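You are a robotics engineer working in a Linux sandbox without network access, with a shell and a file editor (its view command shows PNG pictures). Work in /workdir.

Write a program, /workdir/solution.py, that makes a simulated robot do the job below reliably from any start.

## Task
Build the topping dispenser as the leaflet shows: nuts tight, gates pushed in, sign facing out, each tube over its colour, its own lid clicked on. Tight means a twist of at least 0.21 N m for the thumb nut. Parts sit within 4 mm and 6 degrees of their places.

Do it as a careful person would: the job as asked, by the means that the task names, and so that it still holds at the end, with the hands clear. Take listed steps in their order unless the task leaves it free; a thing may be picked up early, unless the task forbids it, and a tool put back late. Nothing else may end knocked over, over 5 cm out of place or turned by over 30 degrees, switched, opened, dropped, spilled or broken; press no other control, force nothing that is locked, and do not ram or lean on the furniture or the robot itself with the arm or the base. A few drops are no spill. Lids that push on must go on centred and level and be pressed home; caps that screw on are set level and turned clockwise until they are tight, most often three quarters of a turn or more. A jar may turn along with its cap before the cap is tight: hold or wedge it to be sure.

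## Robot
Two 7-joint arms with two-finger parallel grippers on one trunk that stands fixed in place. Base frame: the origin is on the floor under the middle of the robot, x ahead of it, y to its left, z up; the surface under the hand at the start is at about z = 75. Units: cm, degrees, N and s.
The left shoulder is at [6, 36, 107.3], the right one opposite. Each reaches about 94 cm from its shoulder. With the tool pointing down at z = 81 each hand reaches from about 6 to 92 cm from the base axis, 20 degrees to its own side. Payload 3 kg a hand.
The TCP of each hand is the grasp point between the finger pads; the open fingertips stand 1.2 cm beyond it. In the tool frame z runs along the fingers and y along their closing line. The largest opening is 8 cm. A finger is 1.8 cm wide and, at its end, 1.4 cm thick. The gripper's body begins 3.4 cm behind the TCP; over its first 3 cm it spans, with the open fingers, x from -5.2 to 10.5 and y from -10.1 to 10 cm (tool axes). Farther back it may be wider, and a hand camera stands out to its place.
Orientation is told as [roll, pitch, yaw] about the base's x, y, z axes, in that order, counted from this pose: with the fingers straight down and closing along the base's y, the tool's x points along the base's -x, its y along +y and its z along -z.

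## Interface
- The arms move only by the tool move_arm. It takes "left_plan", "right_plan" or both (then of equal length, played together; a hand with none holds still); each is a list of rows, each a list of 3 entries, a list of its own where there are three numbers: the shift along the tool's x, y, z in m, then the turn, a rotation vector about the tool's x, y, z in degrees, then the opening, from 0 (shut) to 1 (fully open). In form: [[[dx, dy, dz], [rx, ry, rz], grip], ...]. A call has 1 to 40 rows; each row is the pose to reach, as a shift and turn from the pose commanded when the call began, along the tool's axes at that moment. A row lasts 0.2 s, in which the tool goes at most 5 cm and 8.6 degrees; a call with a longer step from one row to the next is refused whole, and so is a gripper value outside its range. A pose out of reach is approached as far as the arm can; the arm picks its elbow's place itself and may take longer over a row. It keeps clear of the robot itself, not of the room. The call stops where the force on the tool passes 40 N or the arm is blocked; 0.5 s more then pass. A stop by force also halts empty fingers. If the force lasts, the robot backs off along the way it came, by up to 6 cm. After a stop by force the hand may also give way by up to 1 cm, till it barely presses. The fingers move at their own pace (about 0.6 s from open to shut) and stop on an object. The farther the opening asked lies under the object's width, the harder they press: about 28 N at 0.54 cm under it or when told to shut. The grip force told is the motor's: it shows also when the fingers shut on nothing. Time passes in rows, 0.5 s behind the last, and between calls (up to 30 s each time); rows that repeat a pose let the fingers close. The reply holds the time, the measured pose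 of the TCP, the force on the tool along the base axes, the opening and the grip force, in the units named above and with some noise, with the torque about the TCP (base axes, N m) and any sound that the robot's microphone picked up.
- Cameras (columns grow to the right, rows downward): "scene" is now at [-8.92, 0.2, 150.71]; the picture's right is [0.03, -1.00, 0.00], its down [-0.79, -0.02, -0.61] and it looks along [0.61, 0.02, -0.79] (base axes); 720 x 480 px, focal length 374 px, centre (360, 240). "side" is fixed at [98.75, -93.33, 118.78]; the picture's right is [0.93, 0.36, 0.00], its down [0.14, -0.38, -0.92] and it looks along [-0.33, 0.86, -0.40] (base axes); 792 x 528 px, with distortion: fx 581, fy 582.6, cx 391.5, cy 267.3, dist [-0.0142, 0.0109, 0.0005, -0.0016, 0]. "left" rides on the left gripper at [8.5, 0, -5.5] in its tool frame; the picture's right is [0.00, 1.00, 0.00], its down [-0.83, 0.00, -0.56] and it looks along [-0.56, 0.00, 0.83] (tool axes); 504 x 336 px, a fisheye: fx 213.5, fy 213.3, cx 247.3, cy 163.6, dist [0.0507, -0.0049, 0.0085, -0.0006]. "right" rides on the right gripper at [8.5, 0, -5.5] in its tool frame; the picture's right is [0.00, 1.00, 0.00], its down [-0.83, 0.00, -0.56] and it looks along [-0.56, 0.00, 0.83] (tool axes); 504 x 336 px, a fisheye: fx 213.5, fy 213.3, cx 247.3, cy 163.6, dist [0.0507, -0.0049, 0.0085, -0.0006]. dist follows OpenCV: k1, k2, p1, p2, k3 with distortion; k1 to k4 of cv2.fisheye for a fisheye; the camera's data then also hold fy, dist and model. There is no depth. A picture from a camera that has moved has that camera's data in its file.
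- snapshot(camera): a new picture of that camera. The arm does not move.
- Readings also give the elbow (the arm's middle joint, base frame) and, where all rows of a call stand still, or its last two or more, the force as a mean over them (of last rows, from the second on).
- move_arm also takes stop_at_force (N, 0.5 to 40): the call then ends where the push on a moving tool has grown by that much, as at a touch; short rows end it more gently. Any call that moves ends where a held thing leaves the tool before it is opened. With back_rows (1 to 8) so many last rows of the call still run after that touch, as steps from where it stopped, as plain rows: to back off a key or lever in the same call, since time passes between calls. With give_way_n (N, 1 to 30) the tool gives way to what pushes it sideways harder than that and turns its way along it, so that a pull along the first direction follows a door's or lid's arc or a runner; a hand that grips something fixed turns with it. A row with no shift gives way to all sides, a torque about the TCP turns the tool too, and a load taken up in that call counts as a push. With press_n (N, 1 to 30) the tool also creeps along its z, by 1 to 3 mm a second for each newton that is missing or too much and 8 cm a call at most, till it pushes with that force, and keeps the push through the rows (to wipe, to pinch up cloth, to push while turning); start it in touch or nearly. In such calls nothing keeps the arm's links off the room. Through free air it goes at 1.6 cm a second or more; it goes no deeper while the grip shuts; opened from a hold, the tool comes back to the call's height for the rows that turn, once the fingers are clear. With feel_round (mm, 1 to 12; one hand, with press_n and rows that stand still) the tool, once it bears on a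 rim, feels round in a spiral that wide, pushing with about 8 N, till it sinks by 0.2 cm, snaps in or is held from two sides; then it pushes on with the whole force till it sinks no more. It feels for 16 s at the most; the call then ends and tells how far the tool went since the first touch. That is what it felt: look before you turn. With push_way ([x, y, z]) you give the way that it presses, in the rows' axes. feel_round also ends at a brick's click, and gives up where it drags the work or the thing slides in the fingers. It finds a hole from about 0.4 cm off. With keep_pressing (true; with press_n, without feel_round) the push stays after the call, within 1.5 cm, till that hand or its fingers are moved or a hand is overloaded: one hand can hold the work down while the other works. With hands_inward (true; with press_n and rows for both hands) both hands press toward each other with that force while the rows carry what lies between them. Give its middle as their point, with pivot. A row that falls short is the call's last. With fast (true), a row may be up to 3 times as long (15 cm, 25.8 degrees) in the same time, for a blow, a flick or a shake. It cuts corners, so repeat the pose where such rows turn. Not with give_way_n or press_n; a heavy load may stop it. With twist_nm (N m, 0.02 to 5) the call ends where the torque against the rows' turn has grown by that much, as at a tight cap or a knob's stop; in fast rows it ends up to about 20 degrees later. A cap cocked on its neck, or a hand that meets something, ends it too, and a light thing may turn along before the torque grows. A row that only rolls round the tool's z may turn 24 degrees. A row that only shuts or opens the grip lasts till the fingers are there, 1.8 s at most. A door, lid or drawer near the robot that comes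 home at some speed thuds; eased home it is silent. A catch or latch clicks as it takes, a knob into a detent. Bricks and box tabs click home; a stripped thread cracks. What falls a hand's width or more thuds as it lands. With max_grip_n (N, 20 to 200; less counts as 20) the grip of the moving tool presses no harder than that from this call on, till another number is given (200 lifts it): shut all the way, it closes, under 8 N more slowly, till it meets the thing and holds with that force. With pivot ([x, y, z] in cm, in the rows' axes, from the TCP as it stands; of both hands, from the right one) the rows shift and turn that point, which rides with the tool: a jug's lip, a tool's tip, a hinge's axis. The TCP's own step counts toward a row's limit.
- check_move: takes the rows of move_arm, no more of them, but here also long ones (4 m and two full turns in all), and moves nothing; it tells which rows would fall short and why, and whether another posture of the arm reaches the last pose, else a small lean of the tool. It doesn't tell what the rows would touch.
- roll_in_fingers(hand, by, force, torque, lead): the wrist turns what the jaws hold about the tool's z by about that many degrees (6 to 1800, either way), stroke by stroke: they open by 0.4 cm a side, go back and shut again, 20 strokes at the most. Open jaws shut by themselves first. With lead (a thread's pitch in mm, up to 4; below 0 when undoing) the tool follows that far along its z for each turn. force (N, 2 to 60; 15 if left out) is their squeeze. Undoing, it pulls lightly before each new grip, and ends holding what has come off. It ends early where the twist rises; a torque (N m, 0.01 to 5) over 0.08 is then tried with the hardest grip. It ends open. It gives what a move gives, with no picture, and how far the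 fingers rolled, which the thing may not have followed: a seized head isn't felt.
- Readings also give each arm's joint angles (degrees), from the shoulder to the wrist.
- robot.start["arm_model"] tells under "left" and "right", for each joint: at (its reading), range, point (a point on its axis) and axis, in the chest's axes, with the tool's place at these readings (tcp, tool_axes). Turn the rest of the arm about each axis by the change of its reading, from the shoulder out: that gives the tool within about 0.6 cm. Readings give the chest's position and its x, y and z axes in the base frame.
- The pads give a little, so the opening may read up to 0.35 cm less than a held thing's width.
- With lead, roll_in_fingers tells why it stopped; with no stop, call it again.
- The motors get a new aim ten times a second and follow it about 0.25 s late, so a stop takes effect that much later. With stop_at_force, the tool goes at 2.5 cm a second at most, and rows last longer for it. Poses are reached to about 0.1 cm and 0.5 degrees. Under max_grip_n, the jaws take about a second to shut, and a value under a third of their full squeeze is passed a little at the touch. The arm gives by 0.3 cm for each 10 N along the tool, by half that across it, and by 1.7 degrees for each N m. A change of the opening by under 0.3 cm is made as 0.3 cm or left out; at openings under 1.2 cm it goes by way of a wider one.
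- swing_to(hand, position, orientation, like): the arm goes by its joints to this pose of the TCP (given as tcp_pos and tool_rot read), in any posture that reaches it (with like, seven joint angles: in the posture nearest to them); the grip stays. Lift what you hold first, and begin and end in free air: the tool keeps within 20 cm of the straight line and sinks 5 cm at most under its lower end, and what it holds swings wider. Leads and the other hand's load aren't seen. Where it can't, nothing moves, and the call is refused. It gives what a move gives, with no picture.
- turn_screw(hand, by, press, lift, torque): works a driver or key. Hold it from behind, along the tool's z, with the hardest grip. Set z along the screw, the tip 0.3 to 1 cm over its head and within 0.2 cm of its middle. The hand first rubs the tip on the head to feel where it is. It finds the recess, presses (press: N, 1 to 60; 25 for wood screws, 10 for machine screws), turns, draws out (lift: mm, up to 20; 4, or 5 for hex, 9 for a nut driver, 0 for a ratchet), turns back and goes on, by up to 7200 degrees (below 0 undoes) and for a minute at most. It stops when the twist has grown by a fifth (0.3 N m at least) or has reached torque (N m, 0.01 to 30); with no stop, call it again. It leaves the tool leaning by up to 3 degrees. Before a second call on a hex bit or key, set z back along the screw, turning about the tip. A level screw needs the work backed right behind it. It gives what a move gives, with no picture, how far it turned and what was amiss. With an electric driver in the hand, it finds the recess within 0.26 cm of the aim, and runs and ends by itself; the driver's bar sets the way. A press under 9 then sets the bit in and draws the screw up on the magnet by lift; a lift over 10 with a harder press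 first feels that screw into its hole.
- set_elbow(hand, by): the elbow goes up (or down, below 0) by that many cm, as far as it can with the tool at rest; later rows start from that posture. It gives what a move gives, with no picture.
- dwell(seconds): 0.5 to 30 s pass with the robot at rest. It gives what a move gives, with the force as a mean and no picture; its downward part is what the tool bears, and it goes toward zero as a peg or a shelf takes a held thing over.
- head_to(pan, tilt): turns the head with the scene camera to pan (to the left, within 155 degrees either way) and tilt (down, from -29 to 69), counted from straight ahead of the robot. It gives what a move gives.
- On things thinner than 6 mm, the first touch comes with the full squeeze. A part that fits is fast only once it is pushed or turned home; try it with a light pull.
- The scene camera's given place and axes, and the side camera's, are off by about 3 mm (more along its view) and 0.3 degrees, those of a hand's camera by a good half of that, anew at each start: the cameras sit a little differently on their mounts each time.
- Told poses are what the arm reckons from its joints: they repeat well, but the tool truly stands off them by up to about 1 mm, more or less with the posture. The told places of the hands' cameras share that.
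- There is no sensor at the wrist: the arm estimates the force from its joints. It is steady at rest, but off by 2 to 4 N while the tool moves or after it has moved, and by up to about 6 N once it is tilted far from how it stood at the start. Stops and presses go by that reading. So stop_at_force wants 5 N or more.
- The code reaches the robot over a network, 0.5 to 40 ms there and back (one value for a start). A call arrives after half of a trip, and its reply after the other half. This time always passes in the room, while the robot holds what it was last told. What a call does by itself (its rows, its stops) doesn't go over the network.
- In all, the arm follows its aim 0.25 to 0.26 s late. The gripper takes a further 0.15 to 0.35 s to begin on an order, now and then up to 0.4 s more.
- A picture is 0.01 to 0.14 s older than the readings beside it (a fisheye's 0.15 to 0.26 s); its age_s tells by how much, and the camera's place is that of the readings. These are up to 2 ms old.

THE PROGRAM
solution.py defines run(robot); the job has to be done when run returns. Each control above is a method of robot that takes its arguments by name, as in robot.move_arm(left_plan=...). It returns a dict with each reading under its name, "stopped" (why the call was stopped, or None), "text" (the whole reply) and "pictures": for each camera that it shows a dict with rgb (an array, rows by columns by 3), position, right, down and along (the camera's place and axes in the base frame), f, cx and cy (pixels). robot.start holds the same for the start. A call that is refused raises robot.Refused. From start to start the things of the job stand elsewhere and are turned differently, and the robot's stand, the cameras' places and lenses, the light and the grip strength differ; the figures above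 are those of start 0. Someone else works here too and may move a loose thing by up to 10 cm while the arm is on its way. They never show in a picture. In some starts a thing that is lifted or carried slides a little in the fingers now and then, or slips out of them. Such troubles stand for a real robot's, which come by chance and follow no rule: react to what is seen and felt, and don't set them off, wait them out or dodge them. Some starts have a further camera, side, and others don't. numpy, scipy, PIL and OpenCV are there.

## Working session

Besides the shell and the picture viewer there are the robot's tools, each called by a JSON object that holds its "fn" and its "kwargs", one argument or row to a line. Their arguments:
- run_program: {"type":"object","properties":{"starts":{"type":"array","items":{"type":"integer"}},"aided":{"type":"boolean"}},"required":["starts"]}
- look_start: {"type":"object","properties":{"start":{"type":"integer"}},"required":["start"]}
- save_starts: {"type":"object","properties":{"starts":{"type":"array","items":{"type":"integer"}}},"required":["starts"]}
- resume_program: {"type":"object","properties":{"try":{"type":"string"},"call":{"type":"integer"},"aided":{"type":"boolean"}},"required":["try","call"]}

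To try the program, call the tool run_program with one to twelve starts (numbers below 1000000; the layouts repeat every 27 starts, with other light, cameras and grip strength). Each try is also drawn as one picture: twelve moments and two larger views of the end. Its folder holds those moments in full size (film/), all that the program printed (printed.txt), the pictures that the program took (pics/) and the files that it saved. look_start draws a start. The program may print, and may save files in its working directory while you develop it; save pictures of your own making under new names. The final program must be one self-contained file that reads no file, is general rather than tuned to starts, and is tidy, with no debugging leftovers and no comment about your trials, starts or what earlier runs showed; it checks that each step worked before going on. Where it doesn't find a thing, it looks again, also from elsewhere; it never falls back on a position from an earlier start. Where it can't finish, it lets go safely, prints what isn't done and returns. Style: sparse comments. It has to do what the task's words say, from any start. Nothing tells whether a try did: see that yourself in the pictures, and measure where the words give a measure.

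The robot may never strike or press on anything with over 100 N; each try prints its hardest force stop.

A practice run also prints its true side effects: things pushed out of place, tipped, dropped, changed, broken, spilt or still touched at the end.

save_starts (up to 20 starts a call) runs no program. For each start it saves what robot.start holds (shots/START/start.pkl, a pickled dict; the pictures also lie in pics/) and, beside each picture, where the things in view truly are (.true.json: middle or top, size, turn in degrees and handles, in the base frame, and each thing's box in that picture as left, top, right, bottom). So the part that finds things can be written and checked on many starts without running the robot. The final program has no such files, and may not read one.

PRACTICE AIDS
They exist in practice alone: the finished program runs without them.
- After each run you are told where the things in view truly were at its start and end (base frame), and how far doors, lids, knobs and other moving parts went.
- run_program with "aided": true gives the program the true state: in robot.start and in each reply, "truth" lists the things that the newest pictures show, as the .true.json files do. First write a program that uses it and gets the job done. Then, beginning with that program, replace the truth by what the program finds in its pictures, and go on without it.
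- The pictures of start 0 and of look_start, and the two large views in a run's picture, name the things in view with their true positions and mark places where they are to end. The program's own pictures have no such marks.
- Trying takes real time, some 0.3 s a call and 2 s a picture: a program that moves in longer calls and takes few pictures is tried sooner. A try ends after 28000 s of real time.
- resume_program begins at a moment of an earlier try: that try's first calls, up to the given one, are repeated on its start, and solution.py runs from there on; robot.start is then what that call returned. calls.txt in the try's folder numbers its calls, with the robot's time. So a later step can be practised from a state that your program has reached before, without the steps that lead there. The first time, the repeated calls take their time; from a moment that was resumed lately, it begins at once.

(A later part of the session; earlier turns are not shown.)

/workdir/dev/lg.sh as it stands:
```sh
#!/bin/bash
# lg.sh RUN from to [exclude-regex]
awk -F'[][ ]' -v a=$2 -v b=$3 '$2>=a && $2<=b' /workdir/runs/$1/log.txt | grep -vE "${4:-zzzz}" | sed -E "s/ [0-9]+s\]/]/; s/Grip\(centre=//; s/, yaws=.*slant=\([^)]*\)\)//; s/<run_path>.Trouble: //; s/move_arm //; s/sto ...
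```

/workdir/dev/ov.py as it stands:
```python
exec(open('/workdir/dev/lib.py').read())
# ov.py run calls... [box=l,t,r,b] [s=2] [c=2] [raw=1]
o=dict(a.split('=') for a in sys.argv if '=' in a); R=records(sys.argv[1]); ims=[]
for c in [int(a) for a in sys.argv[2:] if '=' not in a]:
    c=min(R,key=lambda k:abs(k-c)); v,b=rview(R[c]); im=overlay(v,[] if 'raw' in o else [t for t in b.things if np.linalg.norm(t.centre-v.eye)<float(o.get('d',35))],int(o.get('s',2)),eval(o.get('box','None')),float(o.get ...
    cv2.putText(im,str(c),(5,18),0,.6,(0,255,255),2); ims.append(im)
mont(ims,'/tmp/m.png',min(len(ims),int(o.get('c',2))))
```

View /tmp/m1.png

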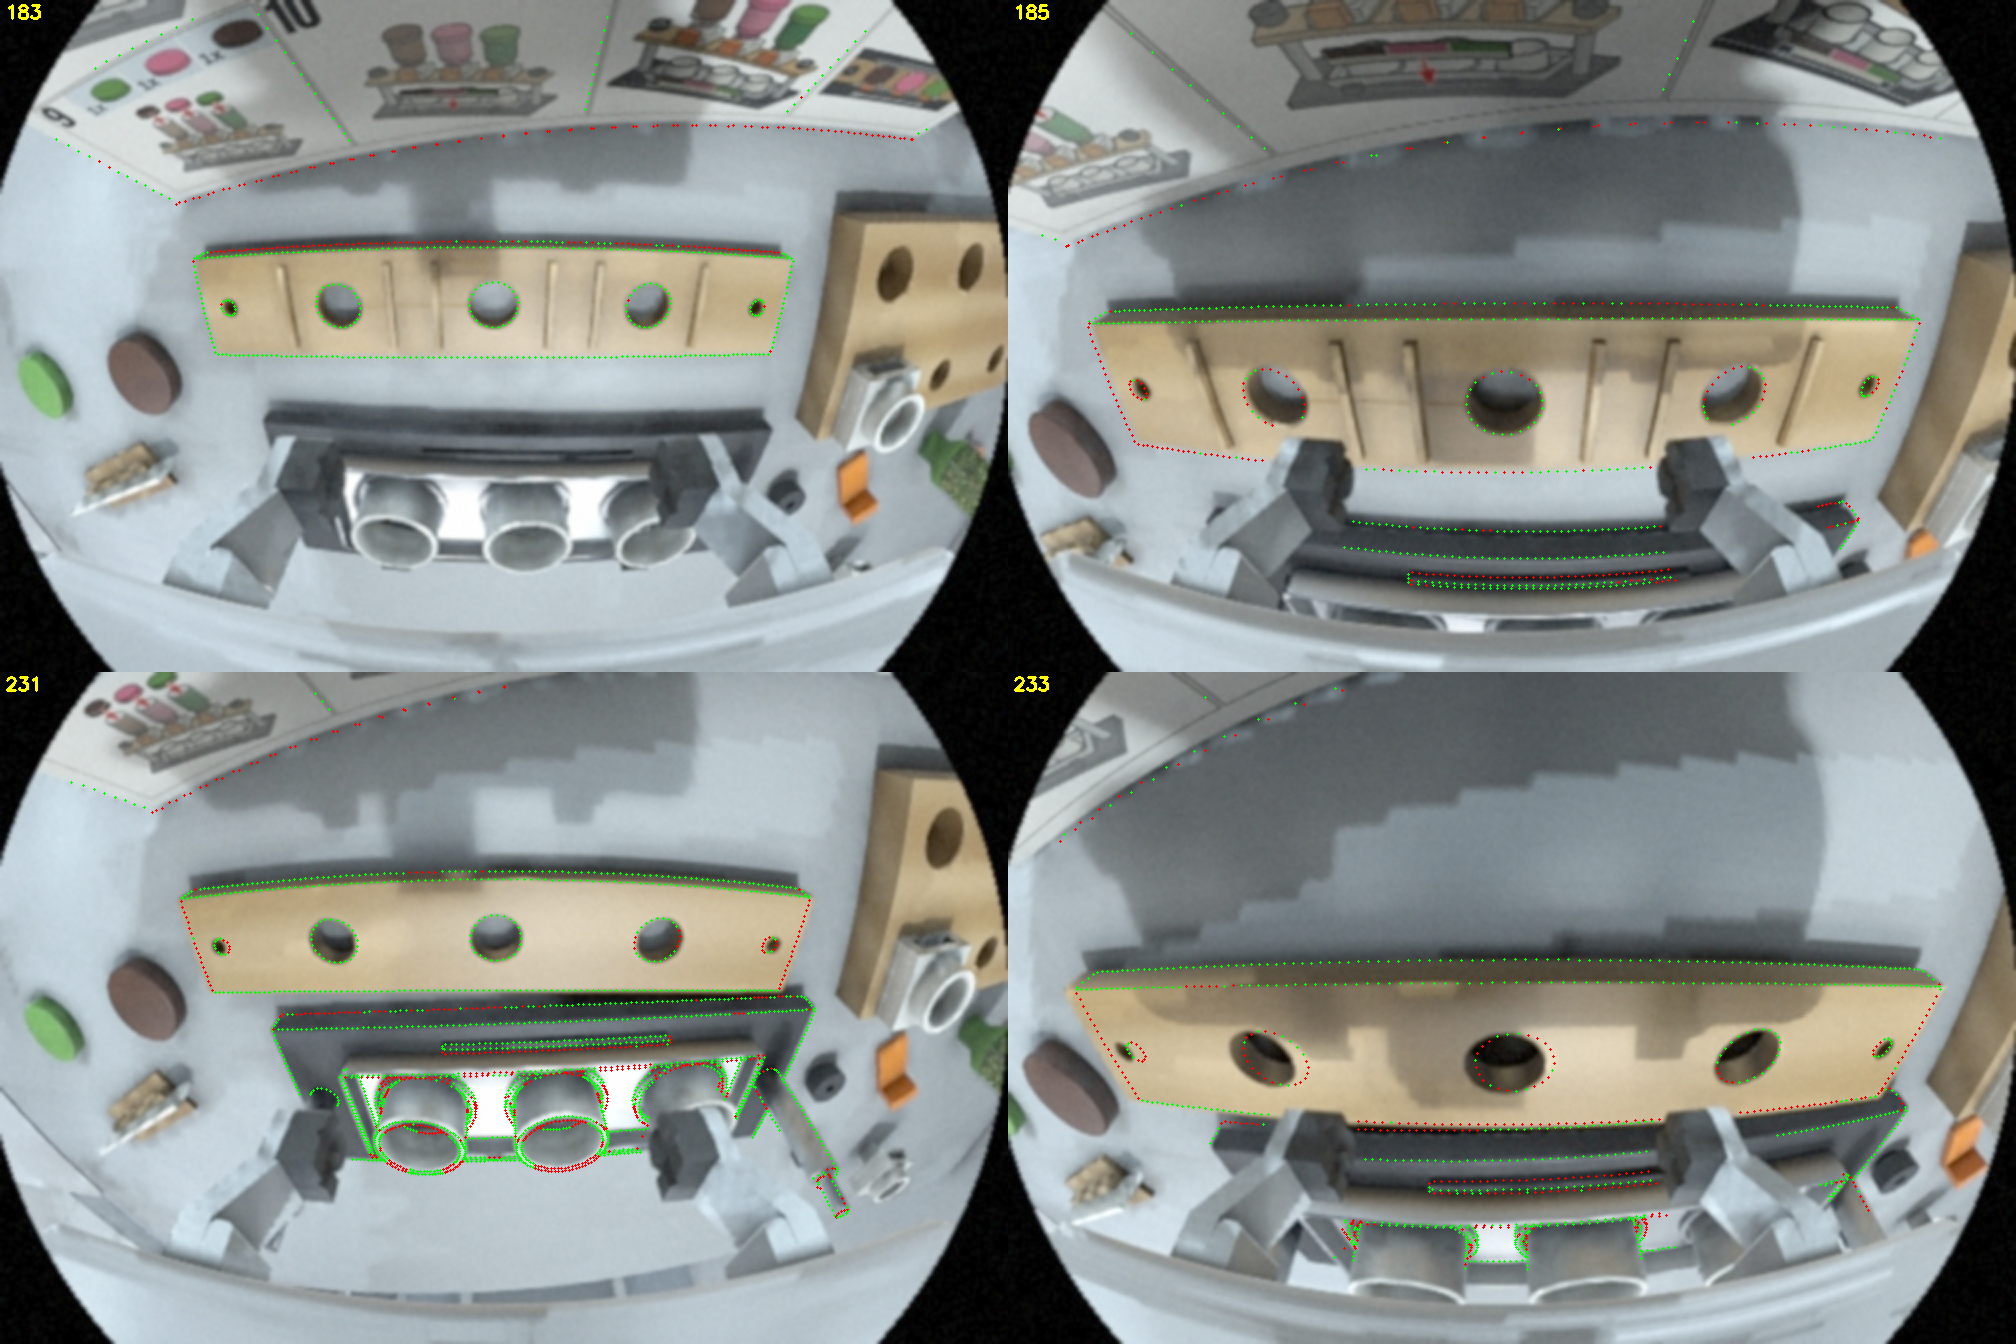

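```bash
cd /workdir && cat src/20_parts.py src/45_bench.py
```

```text
# ---------------------------------------------------------------- the kit

SIDES = (-1, 1)
COLUMNS = (-1, 0, 1)
PITCH = 7.6
ROW_Y = 0.7
POST_X = 14.0
CLIP_Y = -4.9
BASE_TOP = 1.6
POST_TOP = 9.4
TRAY_FLOOR = 0.4
NUT_HEIGHT = 1.77
SIGN_LENGTH = 18
BRIDGE_TOP = POST_TOP + 1.2
FLAVOURS = ("brown", "pink", "green")


@dataclass(frozen=True)
class Grip:
    """Where the TCP goes on a part, how wide the part is there, and the hand's turns about the part's z."""
    centre: tuple
    width: float
    yaws: tuple = (0,)
    cost: float = 0.0
    play: float = 1.6
    pitches: tuple = (-180, 180)
    rough: bool = False  # good only for moving the part on the table
    slant: tuple = (0, 0, 0)  # of the grip's axes against the part's


@dataclass(eq=False)
class Kind:
    name: str
    shape: Shape
    period: int = 360  # of its symmetry about z, 0 if it is round
    grips: tuple = ()
    tipped: tuple = ()  # other ways to lie than upright
    rights_itself: tuple = ()  # tilts from which it drops to a less tipped way to lie
    leads: tuple = ((0, 0, 0),)  # the points that enter its seat first
    twins: tuple = ()  # turns after which it looks nearly the same
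    deck: float = None  # the height at which a fallen part may lie on it

    @cached_property
    def symmetries(self):
        return [turn(z=yaw) for yaw in range(0, 360, self.period or 15)]

    @cached_property
    def propped(self):
        """Evenly spread ways to lean on something."""
        step, most = (8, 40) if self.shape.radius > 6 else (30 if self.period else 12, 180)
        return [self.resting(turn(x=tilt) @ turn(z=spin)) for tilt in spread(0, most, step)[1:]
                for spin in np.arange(0, self.period or 1, step / max(np.sin(np.radians(tilt)), 0.01))]

    def resting(self, rotation):
        return shift(z=-apply(rotation, self.shape.skin)[:, 2].min()) @ rotation

    def tilted(self, pose, tilt):
        """A pose on the table like the given one, but with another tilt."""
        return raised(self.resting(pose @ turn(*tilt_axis(pose) * (tilt - tilt_of(pose)))), TABLE_Z)

    def less_tipped(self, pose):
        """The poses in which a part that is turned back from this one may be let go, the most upright first."""
        ups = np.array([(way @ symmetry)[2, :3] for way in self.tipped for symmetry in self.symmetries])
        tilts = [tilt for tilt in map(round, map(tilt_of, self.tipped))
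                 if tilt < tilt_of(pose) - 20 and (ups @ self.tilted(pose, tilt)[2, :3]).max() > 0.98]
        tilts += [tilt for tilt in self.rights_itself if tilt < tilt_of(pose) - 50]
        return [self.tilted(pose, tilt) for tilt in sorted({0, *tilts})]

    def settled(self, pose):
        return self.tilted(pose, max(tilt for tilt in (0, *map(tilt_of, self.tipped)) if tilt < tilt_of(pose) + 5))


@dataclass(eq=False)
class Thing:
    kind: Kind
    pose: np.ndarray
    score: float = 1.0
    flavour: str = None
    parent: "Thing" = None

    @property
    def centre(self):
        return apply(self.pose, self.kind.shape.centre)

    def distance(self, points):
        return self.kind.shape.distance(apply(inverse(self.pose), points))

    def is_near(self, other):
        return np.linalg.norm(self.centre - other.centre) < 0.9 * min(self.kind.shape.radius, 3.5)

    def bears(self, other):
        x, y, z = apply(inverse(self.pose), other.centre)
        return z > (self.kind.deck or np.inf) and self.kind.shape.distance(np.array([(x, y, 0.1)]))[0] < 0

    def covers(self, other):
        back = inverse(self.pose)
        return self.kind.shape.hides(apply(back, other.surface(80)), apply(back, other.centre + 50 * UP)).mean() > 0.25

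    def surface(self, count=10000):
        return apply(self.pose, thinned(self.kind.shape.skin, count))


def span(half, middle=0.0):
    return middle - half, middle + half


def stand_shape():
    rib, clip = (BASE_TOP, BASE_TOP + 0.4), (BASE_TOP, 2.8)
    solids = [Box(span(15.74), span(6.03), (0, 1.43), "black")]
    for side in SIDES:
        solids += [Round((BASE_TOP, POST_TOP), 0.9, at=(side * POST_X, ROW_Y)),
                   Round((POST_TOP, 11.65), 0.37, at=(side * POST_X, ROW_Y)),
                   Box(span(6.05), span(0.14, ROW_Y + side * 4.05), rib),
                   Box(span(0.14, side * 11.85), span(2.5, ROW_Y), rib),
                   Box(span(0.15, side * 9.25), span(0.62, CLIP_Y), clip)]
        solids += [Box(span(0.84, side * 8.26), span(0.16, CLIP_Y + cheek * 0.46), clip) for cheek in SIDES]
    return Shape(solids)


def tray_shape():
    solids = [Box(span(11.2), span(3.4), (0, 0.28), "grey", drawn=False)]
    solids += [Round((0.28, 0.72), 2.94, bore=2.67, at=(k * PITCH, 0)) for k in COLUMNS]
    for side, (half, z) in itertools.product(SIDES, ((3.42, (0.2, 0.7)), (3.55, (0.7, 1.2)), (3.66, (1.2, 1.6)))):
        solids += [Box(span(7.8 + half), span(0.05, side * half), z, drawn=False),
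                   Box(span(0.05, side * (7.8 + half)), span(half), z, drawn=False)]
    return Shape(solids, [rectangle(7.8 + half, half, z, 0.3) for half, z in ((3.77, 1.6), (3.58, 1.6), (3.32, 0.28))])


def bridge_shape():
    ribs = [Box(span(0.125, k * PITCH + side * 2.645), span(2.2), (1.2, 1.6), drawn=False)
            for k in COLUMNS for side in SIDES]
    holes = [(k * PITCH, 0, 1.15, -9) for k in COLUMNS] + [(side * POST_X, 0, 0.45, -9) for side in SIDES]
    return Shape([Box(span(15.7), span(2.8), (0, 1.2), "wood", holes=holes)] + ribs)


def valve_shape():
    return Shape([Round((0, 2.2), 1.06), Box(span(2.4), span(2.5), (2.2, 2.66), "grey"),
                  *[Box((side * 1.59, side * 2.4), span(2.5), (2.66, 3.52)) for side in SIDES],
                  Box(span(2.4), span(2.5), (3.52, 4.04), "grey"), Round((4.04, 5.5), 2.06, bore=1.6)], step=0.2)


def sign_shape():
    labels = [Box(span(2.8, 6 * k), (-0.23, -0.2), (1.4, 2.5), colour, drawn=False)
              for k, colour in enumerate(FLAVOURS, -1)]
    back = Box(span(SIGN_LENGTH / 2), (0.19, 0.2), (1.4, 2.5), "grey", drawn=False)
    return Shape([Box(span(SIGN_LENGTH / 2), span(0.2), (0, 2.6)), back, *labels], step=0.2)


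def cup_shape():
    return Shape([Round((0, 0.33), 2.45), Round((0.33, 3.15), 2.45, "grey", bore=2.16)], step=0.2)


def gate_shape():
    return Shape([Box(span(1.39), (-1.85, 2.88), (0, 0.7), "orange"),
                  Box(span(1.39), (2.88, 3.19), (0.17, 0.53), drawn=False),
                  Box(span(1.36), (-3.18, -1.85), (0, 2.53), "orange")],
                 [segment((-1.39, 3.19, z), (1.39, 3.19, z), 0.2) for z in (0.17, 0.53)], step=0.2)


def tube_shape(spout="filled", filling="filled"):
    return Shape([Round((0, 1.85), 1.48, spout), Round((1.85, 3.05), (1.48, 2.45), spout),
                  Round((3.05, 7.5), 2.45, filling), Round((7.5, 8.9), 2.45), Round((8.9, 9.1), 2.45, "grey")],
                 [circle(0, 0, 3.05, 2.45, 0.2)], step=0.2)


def lid_shape(colour):
    return Shape([Round((0, 0.7), 2.79, colour, bore=2.5), Round((0.7, 1.37), 2.79, colour)], step=0.2)


def holder_shape():
    rails = [Box(span(6), (side * 0.35, side * 0.94), (0.56, 1.56), "wood") for side in SIDES]
    return Shape([Box(span(6), span(2.2), (0, 0.56), "wood")] + rails)


def outline_shape(top):
    return Shape([Box(span(15.7), span(2.8, ROW_Y), (POST_TOP, 12.4)), Box(span(10.4), span(2.8, ROW_Y), (12.4, top))],
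                 step=2)


def axial_grips(width, *heights, yaws=(0,)):
    return tuple(Grip((0, 0, z), width, yaws, 0.3 * k) for k, z in enumerate(heights))


def round_grips(width, *heights):
    """Grips on the axis, and one short of it for a part that is hard to reach."""
    return axial_grips(width, *heights) + (Grip((0.9, 0, heights[1]), width, (0,), 5, 1.6, (30, 60), True),)


def turning_grips(width, *heights):
    """Slanted grips just short of the axis, with which a flat round part can be stood on its rim."""
    return tuple(Grip((0.3 * side, 0, z), width, (0,), 1, 1.6, tuple(sorted((38 * side, 150 * side))), True)
                 for z in heights for side in SIDES)


def makeshift_grips(thing):
    """Level grips from all sides on a part as it lies. It may turn as the fingers shut."""
    skin, rotation, grips = thing.surface(), thing.pose[:3, :3], []
    grid = np.stack(np.meshgrid(*map(spread, skin.min(0), skin.max(0), [0.12] * 3)), -1).reshape(-1, 3)
    body = grid[thing.distance(grid) < 0.05] - thing.pose[:3, 3]
    low, high = body[:, 2].min(), body[:, 2].max()
    for tips, yaw in itertools.product((high - 0.9, (low + high) / 2 - 0.45), range(0, 180, 15)):
        upper = body[body[:, 2] > tips] @ turn(z=yaw)[:3, :3]
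        middle = upper[:, 0].mean()
        x, y, z = upper[np.abs(upper[:, 0] - middle) < 0.9].T
        width, core = np.ptp(y), y[(np.abs(x - middle) < 0.3) & (z > tips + 0.3)]
        if width < 7 and len(core) and np.ptp(y[z > tips + 0.3]) > width - 0.15:
            centre = apply(turn(z=yaw), (middle, y.min() + width / 2, tips + 1.25))
            grips.append(Grip(tuple(centre), width, (yaw, yaw + 180), 3 * (width - np.ptp(core)), min(1.6, 8 - width),
                              (-52, 52), True, tuple(rotvec(rotation.T))))
    return grips


ON_SIDE, UPSIDE_DOWN = turn(x=90), turn(x=180)
ACROSS = (90, 270)
STAND = Kind("stand", stand_shape(), deck=BASE_TOP)
TRAY = Kind("crumb tray", tray_shape(), 180,
            tuple(Grip((x, 3.6, z), 0.3, (0, 180), z + abs(x)) for x in (0, -4, 4, -8, 8) for z in (1.95, 2.15)),
            deck=TRAY_FLOOR)
BRIDGE = Kind("bridge", bridge_shape(), 180,
              axial_grips(5.6, 1.4, 1.7) + tuple(Grip((x, 0, z), 5.54, ACROSS, z + x / 4, 0.66)
                                                for x in (0, PITCH) for z in (2.46, 2.6, 2.7)),
              leads=((-POST_X, 0, 0), (POST_X, 0, 0)), deck=1.2)
CUP = Kind("cup", cup_shape(), 0, round_grips(4.9, 2.95, 3.25, 2.0, 1.3), (ON_SIDE, UPSIDE_DOWN), (15, 30, 105))
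NUT = Kind("thumb nut", Shape([Round((0.4, NUT_HEIGHT), 1.46, "black", bore=0.39), Round((0, 0.4), 0.9)], step=0.2), 0,
           axial_grips(2.95, 1.6, 1.95) + turning_grips(2.95, 1.7, 0.1), (ON_SIDE, UPSIDE_DOWN), (15, 30, 105))
VALVE = Kind("valve body", valve_shape(), 180,
             (Grip((0, 0, 5.5), 4.1, range(0, 180, 15), pitches=(0, 0)), Grip((0, 0, 5.72), 4.1, range(0, 180, 15), 0.3),
              Grip((0, 0, 3.7), 4.8, (90,), -3), Grip((0, 0, 3.7), 5.0, cost=-3),
              Grip((0, 0, 2.3), 4.8, (90,), 2, rough=True)),
             tuple(turn(*axis) for tilt in (56, 90, 103) for axis in ((tilt, 0), (0, tilt))) + (UPSIDE_DOWN,),
             twins=(turn(z=90),))
GATE = Kind("slide gate", gate_shape(), 360,
            (Grip((0, -2.9, 2.0), 2.8, ACROSS), Grip((0, -2.5, 1.9), 2.8, ACROSS, 0.3),
             Grip((0, -3.4, 2.0), 2.8, ACROSS, 1.5), Grip((0, -2.52, 2.4), 1.35, (0, 180), 0.5),
             *[Grip((0.5 * side, -2.52, 2.4), 1.35, (0, 180), 2, rough=True) for side in SIDES],
             *[Grip((0, -1.4, z), 2.8, ACROSS, 2, rough=True) for z in (1.7, 0.2)]),
            (turn(y=90), turn(y=-90), turn(x=90), turn(x=-160)), (15, 30, 70), ((-1.4, 3.2, 0), (1.4, 3.2, 0)))
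TUBE = Kind("tube", tube_shape(), 0, round_grips(5.0, 7.4, 8.4, 6.0, 4.6), (ON_SIDE,))
TUBE_SHAPES = {flavour: tube_shape(flavour, "black" if flavour == "brown" else flavour) for flavour in FLAVOURS}
LIDS = [Kind(f"{colour} lid", lid_shape(colour), 0, round_grips(5.6, 1.4, 1.7) + turning_grips(5.6, -0.3),
             (ON_SIDE, UPSIDE_DOWN), (15, 30)) for colour in FLAVOURS]
SIGN = Kind("sign", sign_shape(), 360, (Grip((0, 0, 2.6), 0.4, (0, 180)),), (turn(x=90), turn(x=-90)))
HOLDER = Kind("sign holder", holder_shape(), 360,
              tuple(Grip((0, 0, z), 1.9, (0, 180), cost, pitches=(-20, 20)) for z, cost in ((1.95, 0), (2.2, 0.5))))
IN_HOLDER = shift(z=0.6)
RACK_FLOOR = 0.65
RACK_HOLES = [(8.2 * k, y, radius, RACK_FLOOR) for k in COLUMNS for y, radius in ((4, 1.64), (-4, 1.25))]
RACK = Kind("rack", Shape([Box(span(11.5), span(7), (0, 2.75), "wood", holes=RACK_HOLES)]), deck=2.75)
LEAFLET = Kind("leaflet", Shape([Box(span(21), (0, 0.1), (0.5, 30.5), "grey")],
                                [segment((x, 0, 1.3), (x, 0, 27.4), 0.6) for x in (-10.1, 0, 10.1)]
                                + [segment((-20, 0, z), (20, 0, z), 0.6) for z in (10, 18.7, 27.4)], step=0.6))
LEAFLET_LEAN = turn(x=-30)
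EASEL_FOOT = Kind("easel", Shape([Box(span(21), (0, 18.5), (0, 0.5))], step=1), deck=0.5)
TABLE_HALF = np.array([40.5, 60.0])
TABLE = Kind("table", Shape([Box(*map(span, TABLE_HALF), (-0.1, 0), "grey")], step=1.5), 180, deck=0)
ELBOW_ROOM = Kind("room for a hand", Shape([Round((-5, 10), 11)], step=3))
HALF_BUILT, BUILT = Kind("half a dispenser", outline_shape(13.9)), Kind("dispenser", outline_shape(22.4))
WALL = Kind("wall", Shape([Box(span(150), (0, 40), (0, 100))], step=10))


CLEAR, SURE, SEEN, POSSIBLE, FAINT = 0.52, 0.42, 0.3, 0.22, 0.15


class Bench:
    """What stands where on the table."""

    def __init__(self, views):
        sweep = Sweep(views, (15, -95), (118, 95))
        self.table = Thing(TABLE, sweep.proposals(TABLE, np.eye(4), 1, yaws=(-20, 20))[0][1])
        rim = apply(self.table.pose, TABLE.shape.skin)[:, :2]
        self.area = rim.min(0) - 2, rim.max(0) + 2
        sweep = Sweep(views, *self.area)
        leaflet = max(candidates(LEAFLET, [LEAFLET_LEAN], sweep, [], self.table, 8), key=score_of)
        ends = [self.table.pose @ turn(z=yaw) @ shift(y=TABLE_HALF[1]) for yaw in (0, 180)]
        self.things = [leaflet, Thing(EASEL_FOOT, leaflet.pose @ inverse(LEAFLET_LEAN))]
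        self.wall = Thing(WALL, min(ends, key=lambda end: self.clutter(end, views)))

    def clutter(self, end, views):
        """How much is to be seen beyond an end of the table. A wall shows nothing."""
        x, z = np.meshgrid(spread(-38, 38, 0.5), spread(11, 20, 3))
        points = apply(end, np.dstack([x, 0 * x, z]))
        changes = []
        for view in views:
            pixels = view.project(points)
            seen = view.covers(pixels, 8) & view.unhidden(points.reshape(-1, 3), self.blockers()).reshape(x.shape)
            seen = cv2.erode(seen.astype(np.uint8), np.ones((1, 9), np.uint8)) > 0
            changes.extend(np.abs(np.diff(view.tones(pixels).mean(2)))[seen[:, 1:]] > 0.08)
        return np.mean(changes)

    @property
    def tall(self):
        return [self.wall, self.the(LEAFLET), *[thing for thing in self.every(TUBE, *LIDS) if thing.parent]]

    @property
    def loose(self):
        return [thing for thing in self.every(*SMALL) if not thing.parent]

    def blockers(self, *ignored):
        return outlines(self.things, *ignored)

    def others(self, *ignored):
        return [thing for thing in self.things if thing not in ignored]

    def every(self, *kinds):
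        return [thing for thing in self.things if thing.kind in kinds]

    def the(self, kind):
        return self.every(kind)[0]

    def riders(self, thing):
        direct = [other for other in self.things if other.parent is thing]
        return direct + [rider for other in direct for rider in self.riders(other)]

    def whole(self, thing):
        """The kind of a thing, with its own colours and the shape that it has together with its riders."""
        if thing.flavour:
            return replace(thing.kind, shape=TUBE_SHAPES[thing.flavour])
        members = [(each.kind.shape, inverse(thing.pose) @ each.pose) for each in [thing, *self.riders(thing)]]
        return replace(thing.kind, shape=Assembly(members)) if len(members) > 1 else thing.kind

    def relocate(self, thing, pose):
        change = pose @ inverse(thing.pose)
        for rider in self.riders(thing):
            rider.pose = change @ rider.pose
        thing.pose = pose

    def drop(self, thing):
        """Lowers a thing till it meets the table or another thing."""
        skin, others = thing.surface(300), self.others(thing, *self.riders(thing))
        depths = spread(0, skin[:, 2].min() - TABLE_Z, 0.2)
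        met = (depth for depth in depths if any(other.distance(skin - depth * UP).min() < -0.1 for other in others))
        self.relocate(thing, raised(thing.pose, -next(met, depths[-1])))

    def search(self, wanted, views, known, area=None):
        """Looks for the wanted kinds (with repeats) between the known things. Returns what it found."""
        area, wanted, count, known = area or self.area, list(wanted), len(known), list(known)

        def gather(kinds, sweep, tipped=False):
            return [thing for kind in dict.fromkeys(kinds) for thing in candidates(
                kind, [np.eye(4), *map(kind.resting, kind.tipped * tipped)], sweep, known, self.table,
                2 + 2 * wanted.count(kind))]

        sweep = Sweep(views, *area, [thing for thing in known if thing.kind not in (RACK, HOLDER)])
        for kind in [kind for kind in LARGE if kind in wanted]:
            accept(gather([kind], sweep), wanted, known, POSSIBLE)
        racked = [thing for rack in known if rack.kind is RACK for thing in in_rack(set(wanted), rack, sweep, known)]
        for tipped, least in ((False, SURE), (True, POSSIBLE)):
            if wanted:
                sweep = Sweep(views, *area, known)
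                accept(racked + gather(wanted, sweep, tipped), wanted, known, least)
        for thing in known[count:]:
            sunk = thing.surface()[:, 2].min() - TABLE_Z
            thing.pose = raised(thing.pose, (RACK_FLOOR if thing in racked else 0) - sunk)
        return known[count:]

    def guesses(self, kind, views, known, centre, reach):
        """Places near a point where a kind may lie, on the table or on other things, the likeliest first."""
        area = np.maximum(centre[:2] - reach, self.area[0]), np.minimum(centre[:2] + reach, self.area[1])
        rests, sweep = [np.eye(4), *map(kind.resting, kind.tipped)], Sweep(views, *area)
        found = candidates(kind, rests, Sweep(views, *area, known), known, self.table, 4)
        for thing in known:
            if thing.kind.deck and tilt_of(thing.pose) < 5 and kind.shape.radius < 8:
                found += candidates(kind, rests, sweep, known, thing, 2)
            if thing.kind is RACK:
                found += [each for each in in_rack({kind}, thing, sweep, known) if not overlaps(each, known)]
        return sorted(found, key=lambda thing: -thing.score)

    def odd_guesses(self, kind, views, known, centre):
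        """The likeliest poses of a kind that leans on something near a point."""
        reach = kind.shape.radius + 5
        sweep = Sweep(views, centre[:2] - reach, centre[:2] + reach)
        decks = {0} | {thing.pose[2, 3] + thing.kind.deck - TABLE_Z for thing in known
                       if thing.kind.deck and np.linalg.norm((thing.surface() - centre)[:, :2], axis=1).min() < reach - 3}
        found = [each for deck in decks for rest in kind.propped for each in sweep.proposals(kind, raised(rest, deck), 2, centre, 5)]
        things = (Thing(kind, pose, 0) for _, pose in sorted(found, key=lambda each: -each[0]))
        return list(itertools.islice((thing for thing in things if not overlaps(thing, known, 1)), 8))

    def best_near(self, guess, views, known):
        """The pose near a guess that the views bear out best, be it at rest or leaning."""
        kind = guess.kind
        found = self.guesses(kind, views, known, guess.centre, kind.shape.radius + 4)[:3]
        found.append(examine(kind, guess.pose, views, known, reach=15, starts=100))
        best = max(found, key=score_of)
        if kind.name == STAND.name:
            return best
        centre = (best if best.score > SURE else guess).centre
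        tilted = leaning(found + self.odd_guesses(kind, views, known, centre), views, known)
        level, skin = kind.tilted(tilted.pose, 0), tilted.surface(200)
        if np.abs(Thing(kind, level).surface(200) - skin).max() < 0.45:
            tilted.pose = level
        return tilted if tilted.score > best.score + 0.07 else best

    def free_spots(self, thing, near, reserved, step):
        """Places on the table for a thing, first the roomy ones that lie near the given points."""
        marks = [spread(6 - half, half - 6, step) for half in TABLE_HALF]
        points = apply(self.table.pose, list(itertools.product(*marks, [0])))
        others = [self.wall, *self.others(thing, *self.riders(thing)), *reserved]
        room = np.min([other.distance(points + 0.3 * UP) for other in others], 0) - min(thing.kind.shape.radius, 5)
        cost = np.maximum(6 - room, 0) ** 2 + sum(np.linalg.norm(points - point, axis=1) for point in near) / 3
        return [points[k] for k in np.argsort(cost) if room[k] > 0.5]
```

```bash
cd /workdir && ls -d runs/0{37,39,42,45,47}_* | wc -l; for r in runs/0{37,39,42,45,47}_*; do grep -h "TROUBLE.*slipped" $r/log.txt | sed 's/.*TROUBLE//' ; done | sort | uniq -c | sort -rn; grep -l "bridge has slipped" runs/*/log.txt; echo; grep -l "sign.* has slipped" runs/*/log.txt; echo;  grep -l "tray has slipped" runs/*/log.txt
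```

```text
60
     14  the valve body has slipped
     10  the tube has slipped
      9  the slide gate has slipped
      9  the bridge has slipped
      4  the sign holder has slipped
      4  the crumb tray has slipped
      4  <run_path>.Trouble: the crumb tray has slipped
      2  the pink lid has slipped
      2  <run_path>.Trouble: the thumb nut has slipped
      2  <run_path>.Trouble: the slide gate has slipped
      1  the thumb nut has slipped
      1  the green lid has slipped
      1  the cup has slipped
      1  <run_path>.Trouble: the valve body has slipped
runs/034_start35/log.txt
runs/036_start81/log.txt
runs/040_start0/log.txt
runs/040_start16/log.txt
runs/040_start17/log.txt
runs/040_start19/log.txt
runs/040_start26/log.txt
runs/040_start8/log.txt
runs/040_start9/log.txt
runs/041_start2/log.txt
runs/041_start4/log.txt
runs/042_start134/log.txt
runs/042_start137/log.txt
runs/042_start139/log.txt
runs/042_start144/log.txt
runs/045_start151/log.txt
runs/047_start163/log.txt
runs/047_start164/log.txt
runs/047_start165/log.txt

runs/036_start85/log.txt
runs/039_start122/log.txt
runs/040_start0/log.txt
runs/040_start1/log.txt
runs/040_start11/log.txt
runs/040_start14/log.txt
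runs/040_start16/log.txt
runs/040_start17/log.txt
runs/040_start19/log.txt
runs/040_start3/log.txt
runs/040_start6/log.txt
runs/041_start2/log.txt
runs/041_start4/log.txt
runs/042_start141/log.txt
runs/042_start142/log.txt
runs/047_start167/log.txt

runs/037_start115/log.txt
runs/037_start118/log.txt
runs/039_start129/log.txt
runs/040_start1/log.txt
runs/040_start11/log.txt
runs/040_start16/log.txt
runs/040_start17/log.txt
runs/040_start19/log.txt
runs/040_start26/log.txt
runs/040_start6/log.txt
runs/040_start8/log.txt
runs/040_start9/log.txt
runs/041_start2/log.txt
runs/042_start140/log.txt
runs/042_start144/log.txt
runs/047_start166/log.txt
```

```bash
cd /workdir && W=190 dev/lg.sh 047_start166 150 300 "zzz" | sed 's/stops so far.*//' | grep -v swing_to | head -70
```

```text
[161] refit stand (52.57 -4.47 75.00|117.0 t0.0) [ 0.69 0.09 0. 0. 0. -3.03] 0.60
[161] STEP 2 crumb tray
[161] take crumb tray (53.14 24.04 75.00|11.9 t0.0) left (0, 3.6, 2.15), width=0.3 lean 0 3.24
[163] refit crumb tray (53.21 24.10 75.00|11.2 t0.0) [ 0.07 0.06 0. 0. 0. -0.7 ] 0.52
[164] {stop: 14} left [53.94, 20.57, 79.91] F [1.6, -1.2, 0.6] gap 7.99 
[165] refit crumb tray (53.15 24.15 75.00|11.5 t0.0) [-0.06 0.05 0. 0. 0. 0.35] 0.55
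[167] {stop: 14} left [53.83, 20.61, 78.55] F [0.5, -1.2, -0.3] gap 1.92 
[168] {stop: 6} left [53.89, 20.62, 77.16] F [0.6, -1.7, 0.1] gap 1.92 
[170] gripped 0.27 44.1 [ 0.9 -1.4 0.1] [ 0.01 -0.03 0. 0.25 0.26 -0.01]
[171] carry [0, 0, 2, 2, 2, 4, 5, 9, 12, 14, 14, 14, 14, 11, 9, 7] 
[174] hold [0.04 0.03] 0.53 gap 0.27
[176] hold [ 0. -0.] 0.57 gap 0.27
[177] {max_grip_n: 200, stop: 12} left [48.74, -6.47, 79.93] F [1.6, -0.5, -1.5] gap 0.27 
[179] {stop: 7} left [48.71, -6.51, 78.75] F [0.5, -0.5, -0.5] gap 0.27 stopped in row 8 (left hand): the force on the tool changed by as much as was asked; the commanded pose now lies on th
[179] short -0.00
[182] seated [ 0.05 -0.01 0. 1.01 -2.32 -0.12] 0.54
[189] seated [ 0.02 -0.11 0.24 2.13 -3.97 -0.47] 0.54
[189] TROUBLE the crumb tray isnt in its place
[197] refit stand (52.55 -4.45 75.00|117.0 t0.0) [-0.02 0.02 0. 0. 0. 0.05] 0.61
[205] refit slide gate (39.55 -24.23 75.00|-6.3 t0.0) [ 0.08 0.11 0. 0. 0. -0.12] 0.64
[205] refit slide gate (46.34 -19.91 75.00|97.5 t0.0) [0.04 0.03 0. 0. 0. 0.28] 0.64
[205] refit thumb nut (50.97 -27.29 75.00|0.0 t0.0) [-0.02 0.04 0. 0. 0. 0. ] 0.70
[205] searched crumb tray [51.95 -4.79 77.4 ] [((51.95 -4.79 76.60|117.0 t0.0), 1.0), ((52.06 -4.95 76.60|116.6 t0.0), 0.5)]
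[205] take crumb tray (52.06 -4.95 76.60|116.6 t0.0) left (0, 3.6, 2.15), width=0.3 lean 0 2.95
[208] refit crumb tray (52.08 -4.96 76.60|117.2 t0.0) [ 0.02 -0. 0. 0. 0. 0.6 ] 0.51
[209] {stop: 14} left [55.27, -3.33, 81.62] F [0.0, -1.5, 1.5] gap 7.99 
[210] refit crumb tray (51.99 -4.83 76.60|116.7 t0.0) [-0.09 0.12 0. 0. 0. -0.45] 0.49
[212] {stop: 14} left [55.22, -3.25, 80.06] F [1.2, -0.6, 0.4] gap 1.94 
[213] {stop: 6} left [55.23, -3.17, 78.79] F [2.1, -1.1, 1.3] gap 1.94 
[215] gripped 0.27 43.8 [2.9 0.6 0.1] [-0.01 0. -0.06 0.18 -0.13 -0.02]
[216] carry [2, 2, 4, 6, 7] 
[217] {} left [55.22, -3.26, 80.82] F [0.4, -0.6, -0.1] gap 0.00 stopped in row 1 (left hand): the held thing left the tool; the commanded pose is now the measured one
[217] TROUBLE the crumb tray has slipped
[227] refit stand (52.54 -4.42 75.00|117.1 t0.0) [-0. 0.03 0. 0. 0. 0.03] 0.55
[235] refit slide gate (39.52 -24.20 75.00|-6.0 t0.0) [-0.03 0.03 0. 0. 0. 0.36] 0.63
[235] refit slide gate (46.33 -19.88 75.00|97.8 t0.0) [-0.01 0.03 0. 0. 0. 0.37] 0.64
[235] refit thumb nut (50.96 -27.24 75.00|0.0 t0.0) [-0.01 0.06 0. 0. 0. 0. ] 0.68
[235] searched crumb tray [52. -4.87 76.98] [((52.01 -4.87 76.18|116.5 t0.1), 1.0), ((52.32 -4.61 76.18|117.0 t0.1), 0.47)]
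[235] take crumb tray (52.32 -4.61 76.18|117.0 t0.1) left (0, 3.6, 2.15), width=0.3 lean 0 2.94
[239] refit crumb tray (52.33 -4.83 76.18|117.4 t0.1) [ 0.02 -0.22 0. 0. 0. 0.36] 0.46
[240] {stop: 14} left [55.49, -3.12, 81.16] F [-0.4, -0.9, -0.7] gap 7.99 
[241] refit crumb tray (52.30 -4.79 76.18|117.1 t0.1) [-0.03 0.03 0. -0. -0. -0.27] 0.39
[243] {stop: 14} left [55.51, -3.13, 79.69] F [0.8, -1.0, -1.1] gap 1.89 
[244] {stop: 6} left [55.53, -3.18, 79.04] F [-0.2, -1.5, 0.0] gap 1.92 stopped in row 4 (left hand): the force on the tool changed by as much as was asked; the commanded pose now lies on th
[244] TROUBLE the fingers met something over the crumb tray
[254] refit stand (52.54 -4.43 75.00|117.0 t0.0) [-0. -0.01 0. 0. 0. -0.02] 0.57
[262] refit slide gate (39.50 -24.24 75.00|-6.2 t0.0) [-0.02 -0.04 0. 0. 0. -0.22] 0.63
[262] refit slide gate (46.34 -19.95 75.00|98.0 t0.0) [ 0. -0.07 0. 0. 0. 0.12] 0.63
[262] refit thumb nut (50.98 -27.31 75.00|0.0 t0.0) [ 0.02 -0.08 0. 0. 0. 0. ] 0.68
[262] searched crumb tray [52.3 -4.8 76.98] [((52.30 -4.79 76.18|117.1 t0.1), 1.0), ((52.42 -4.61 76.18|116.1 t0.1), 0.48)]
[285] refit brown lid (92.07 14.78 75.00|0.0 t0.0) [ 0.15 -0.08 0. 0. 0. 0. ] 0.14
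[285] searched crumb tray [105.78 31.44 75.8 ] [((105.78 31.44 75.00|89.9 t0.0), 0.3), ((103.18 30.63 77.68|-93.2 t37.5), 0.51)]
[291] searched brown lid [91.92 14.86 75.69] [((91.92 14.86 75.00|0.0 t0.0), 1.0), ((91.85 14.98 75.00|0.0 t0.0), 0.59)]
[297] searched brown lid [91.85 14.98 75.69] [((91.85 14.98 75.00|0.0 t0.0), 0.59), ((91.82 14.99 75.00|0.0 t0.0), 0.58)]
[297] TROUBLE there is no way to take the crumb tray
```

```bash
cd /workdir && python dev/ov.py 047_start166 176 182 185 187 189 208 s=2 c=2 d=40
```

```text
(no output)
```

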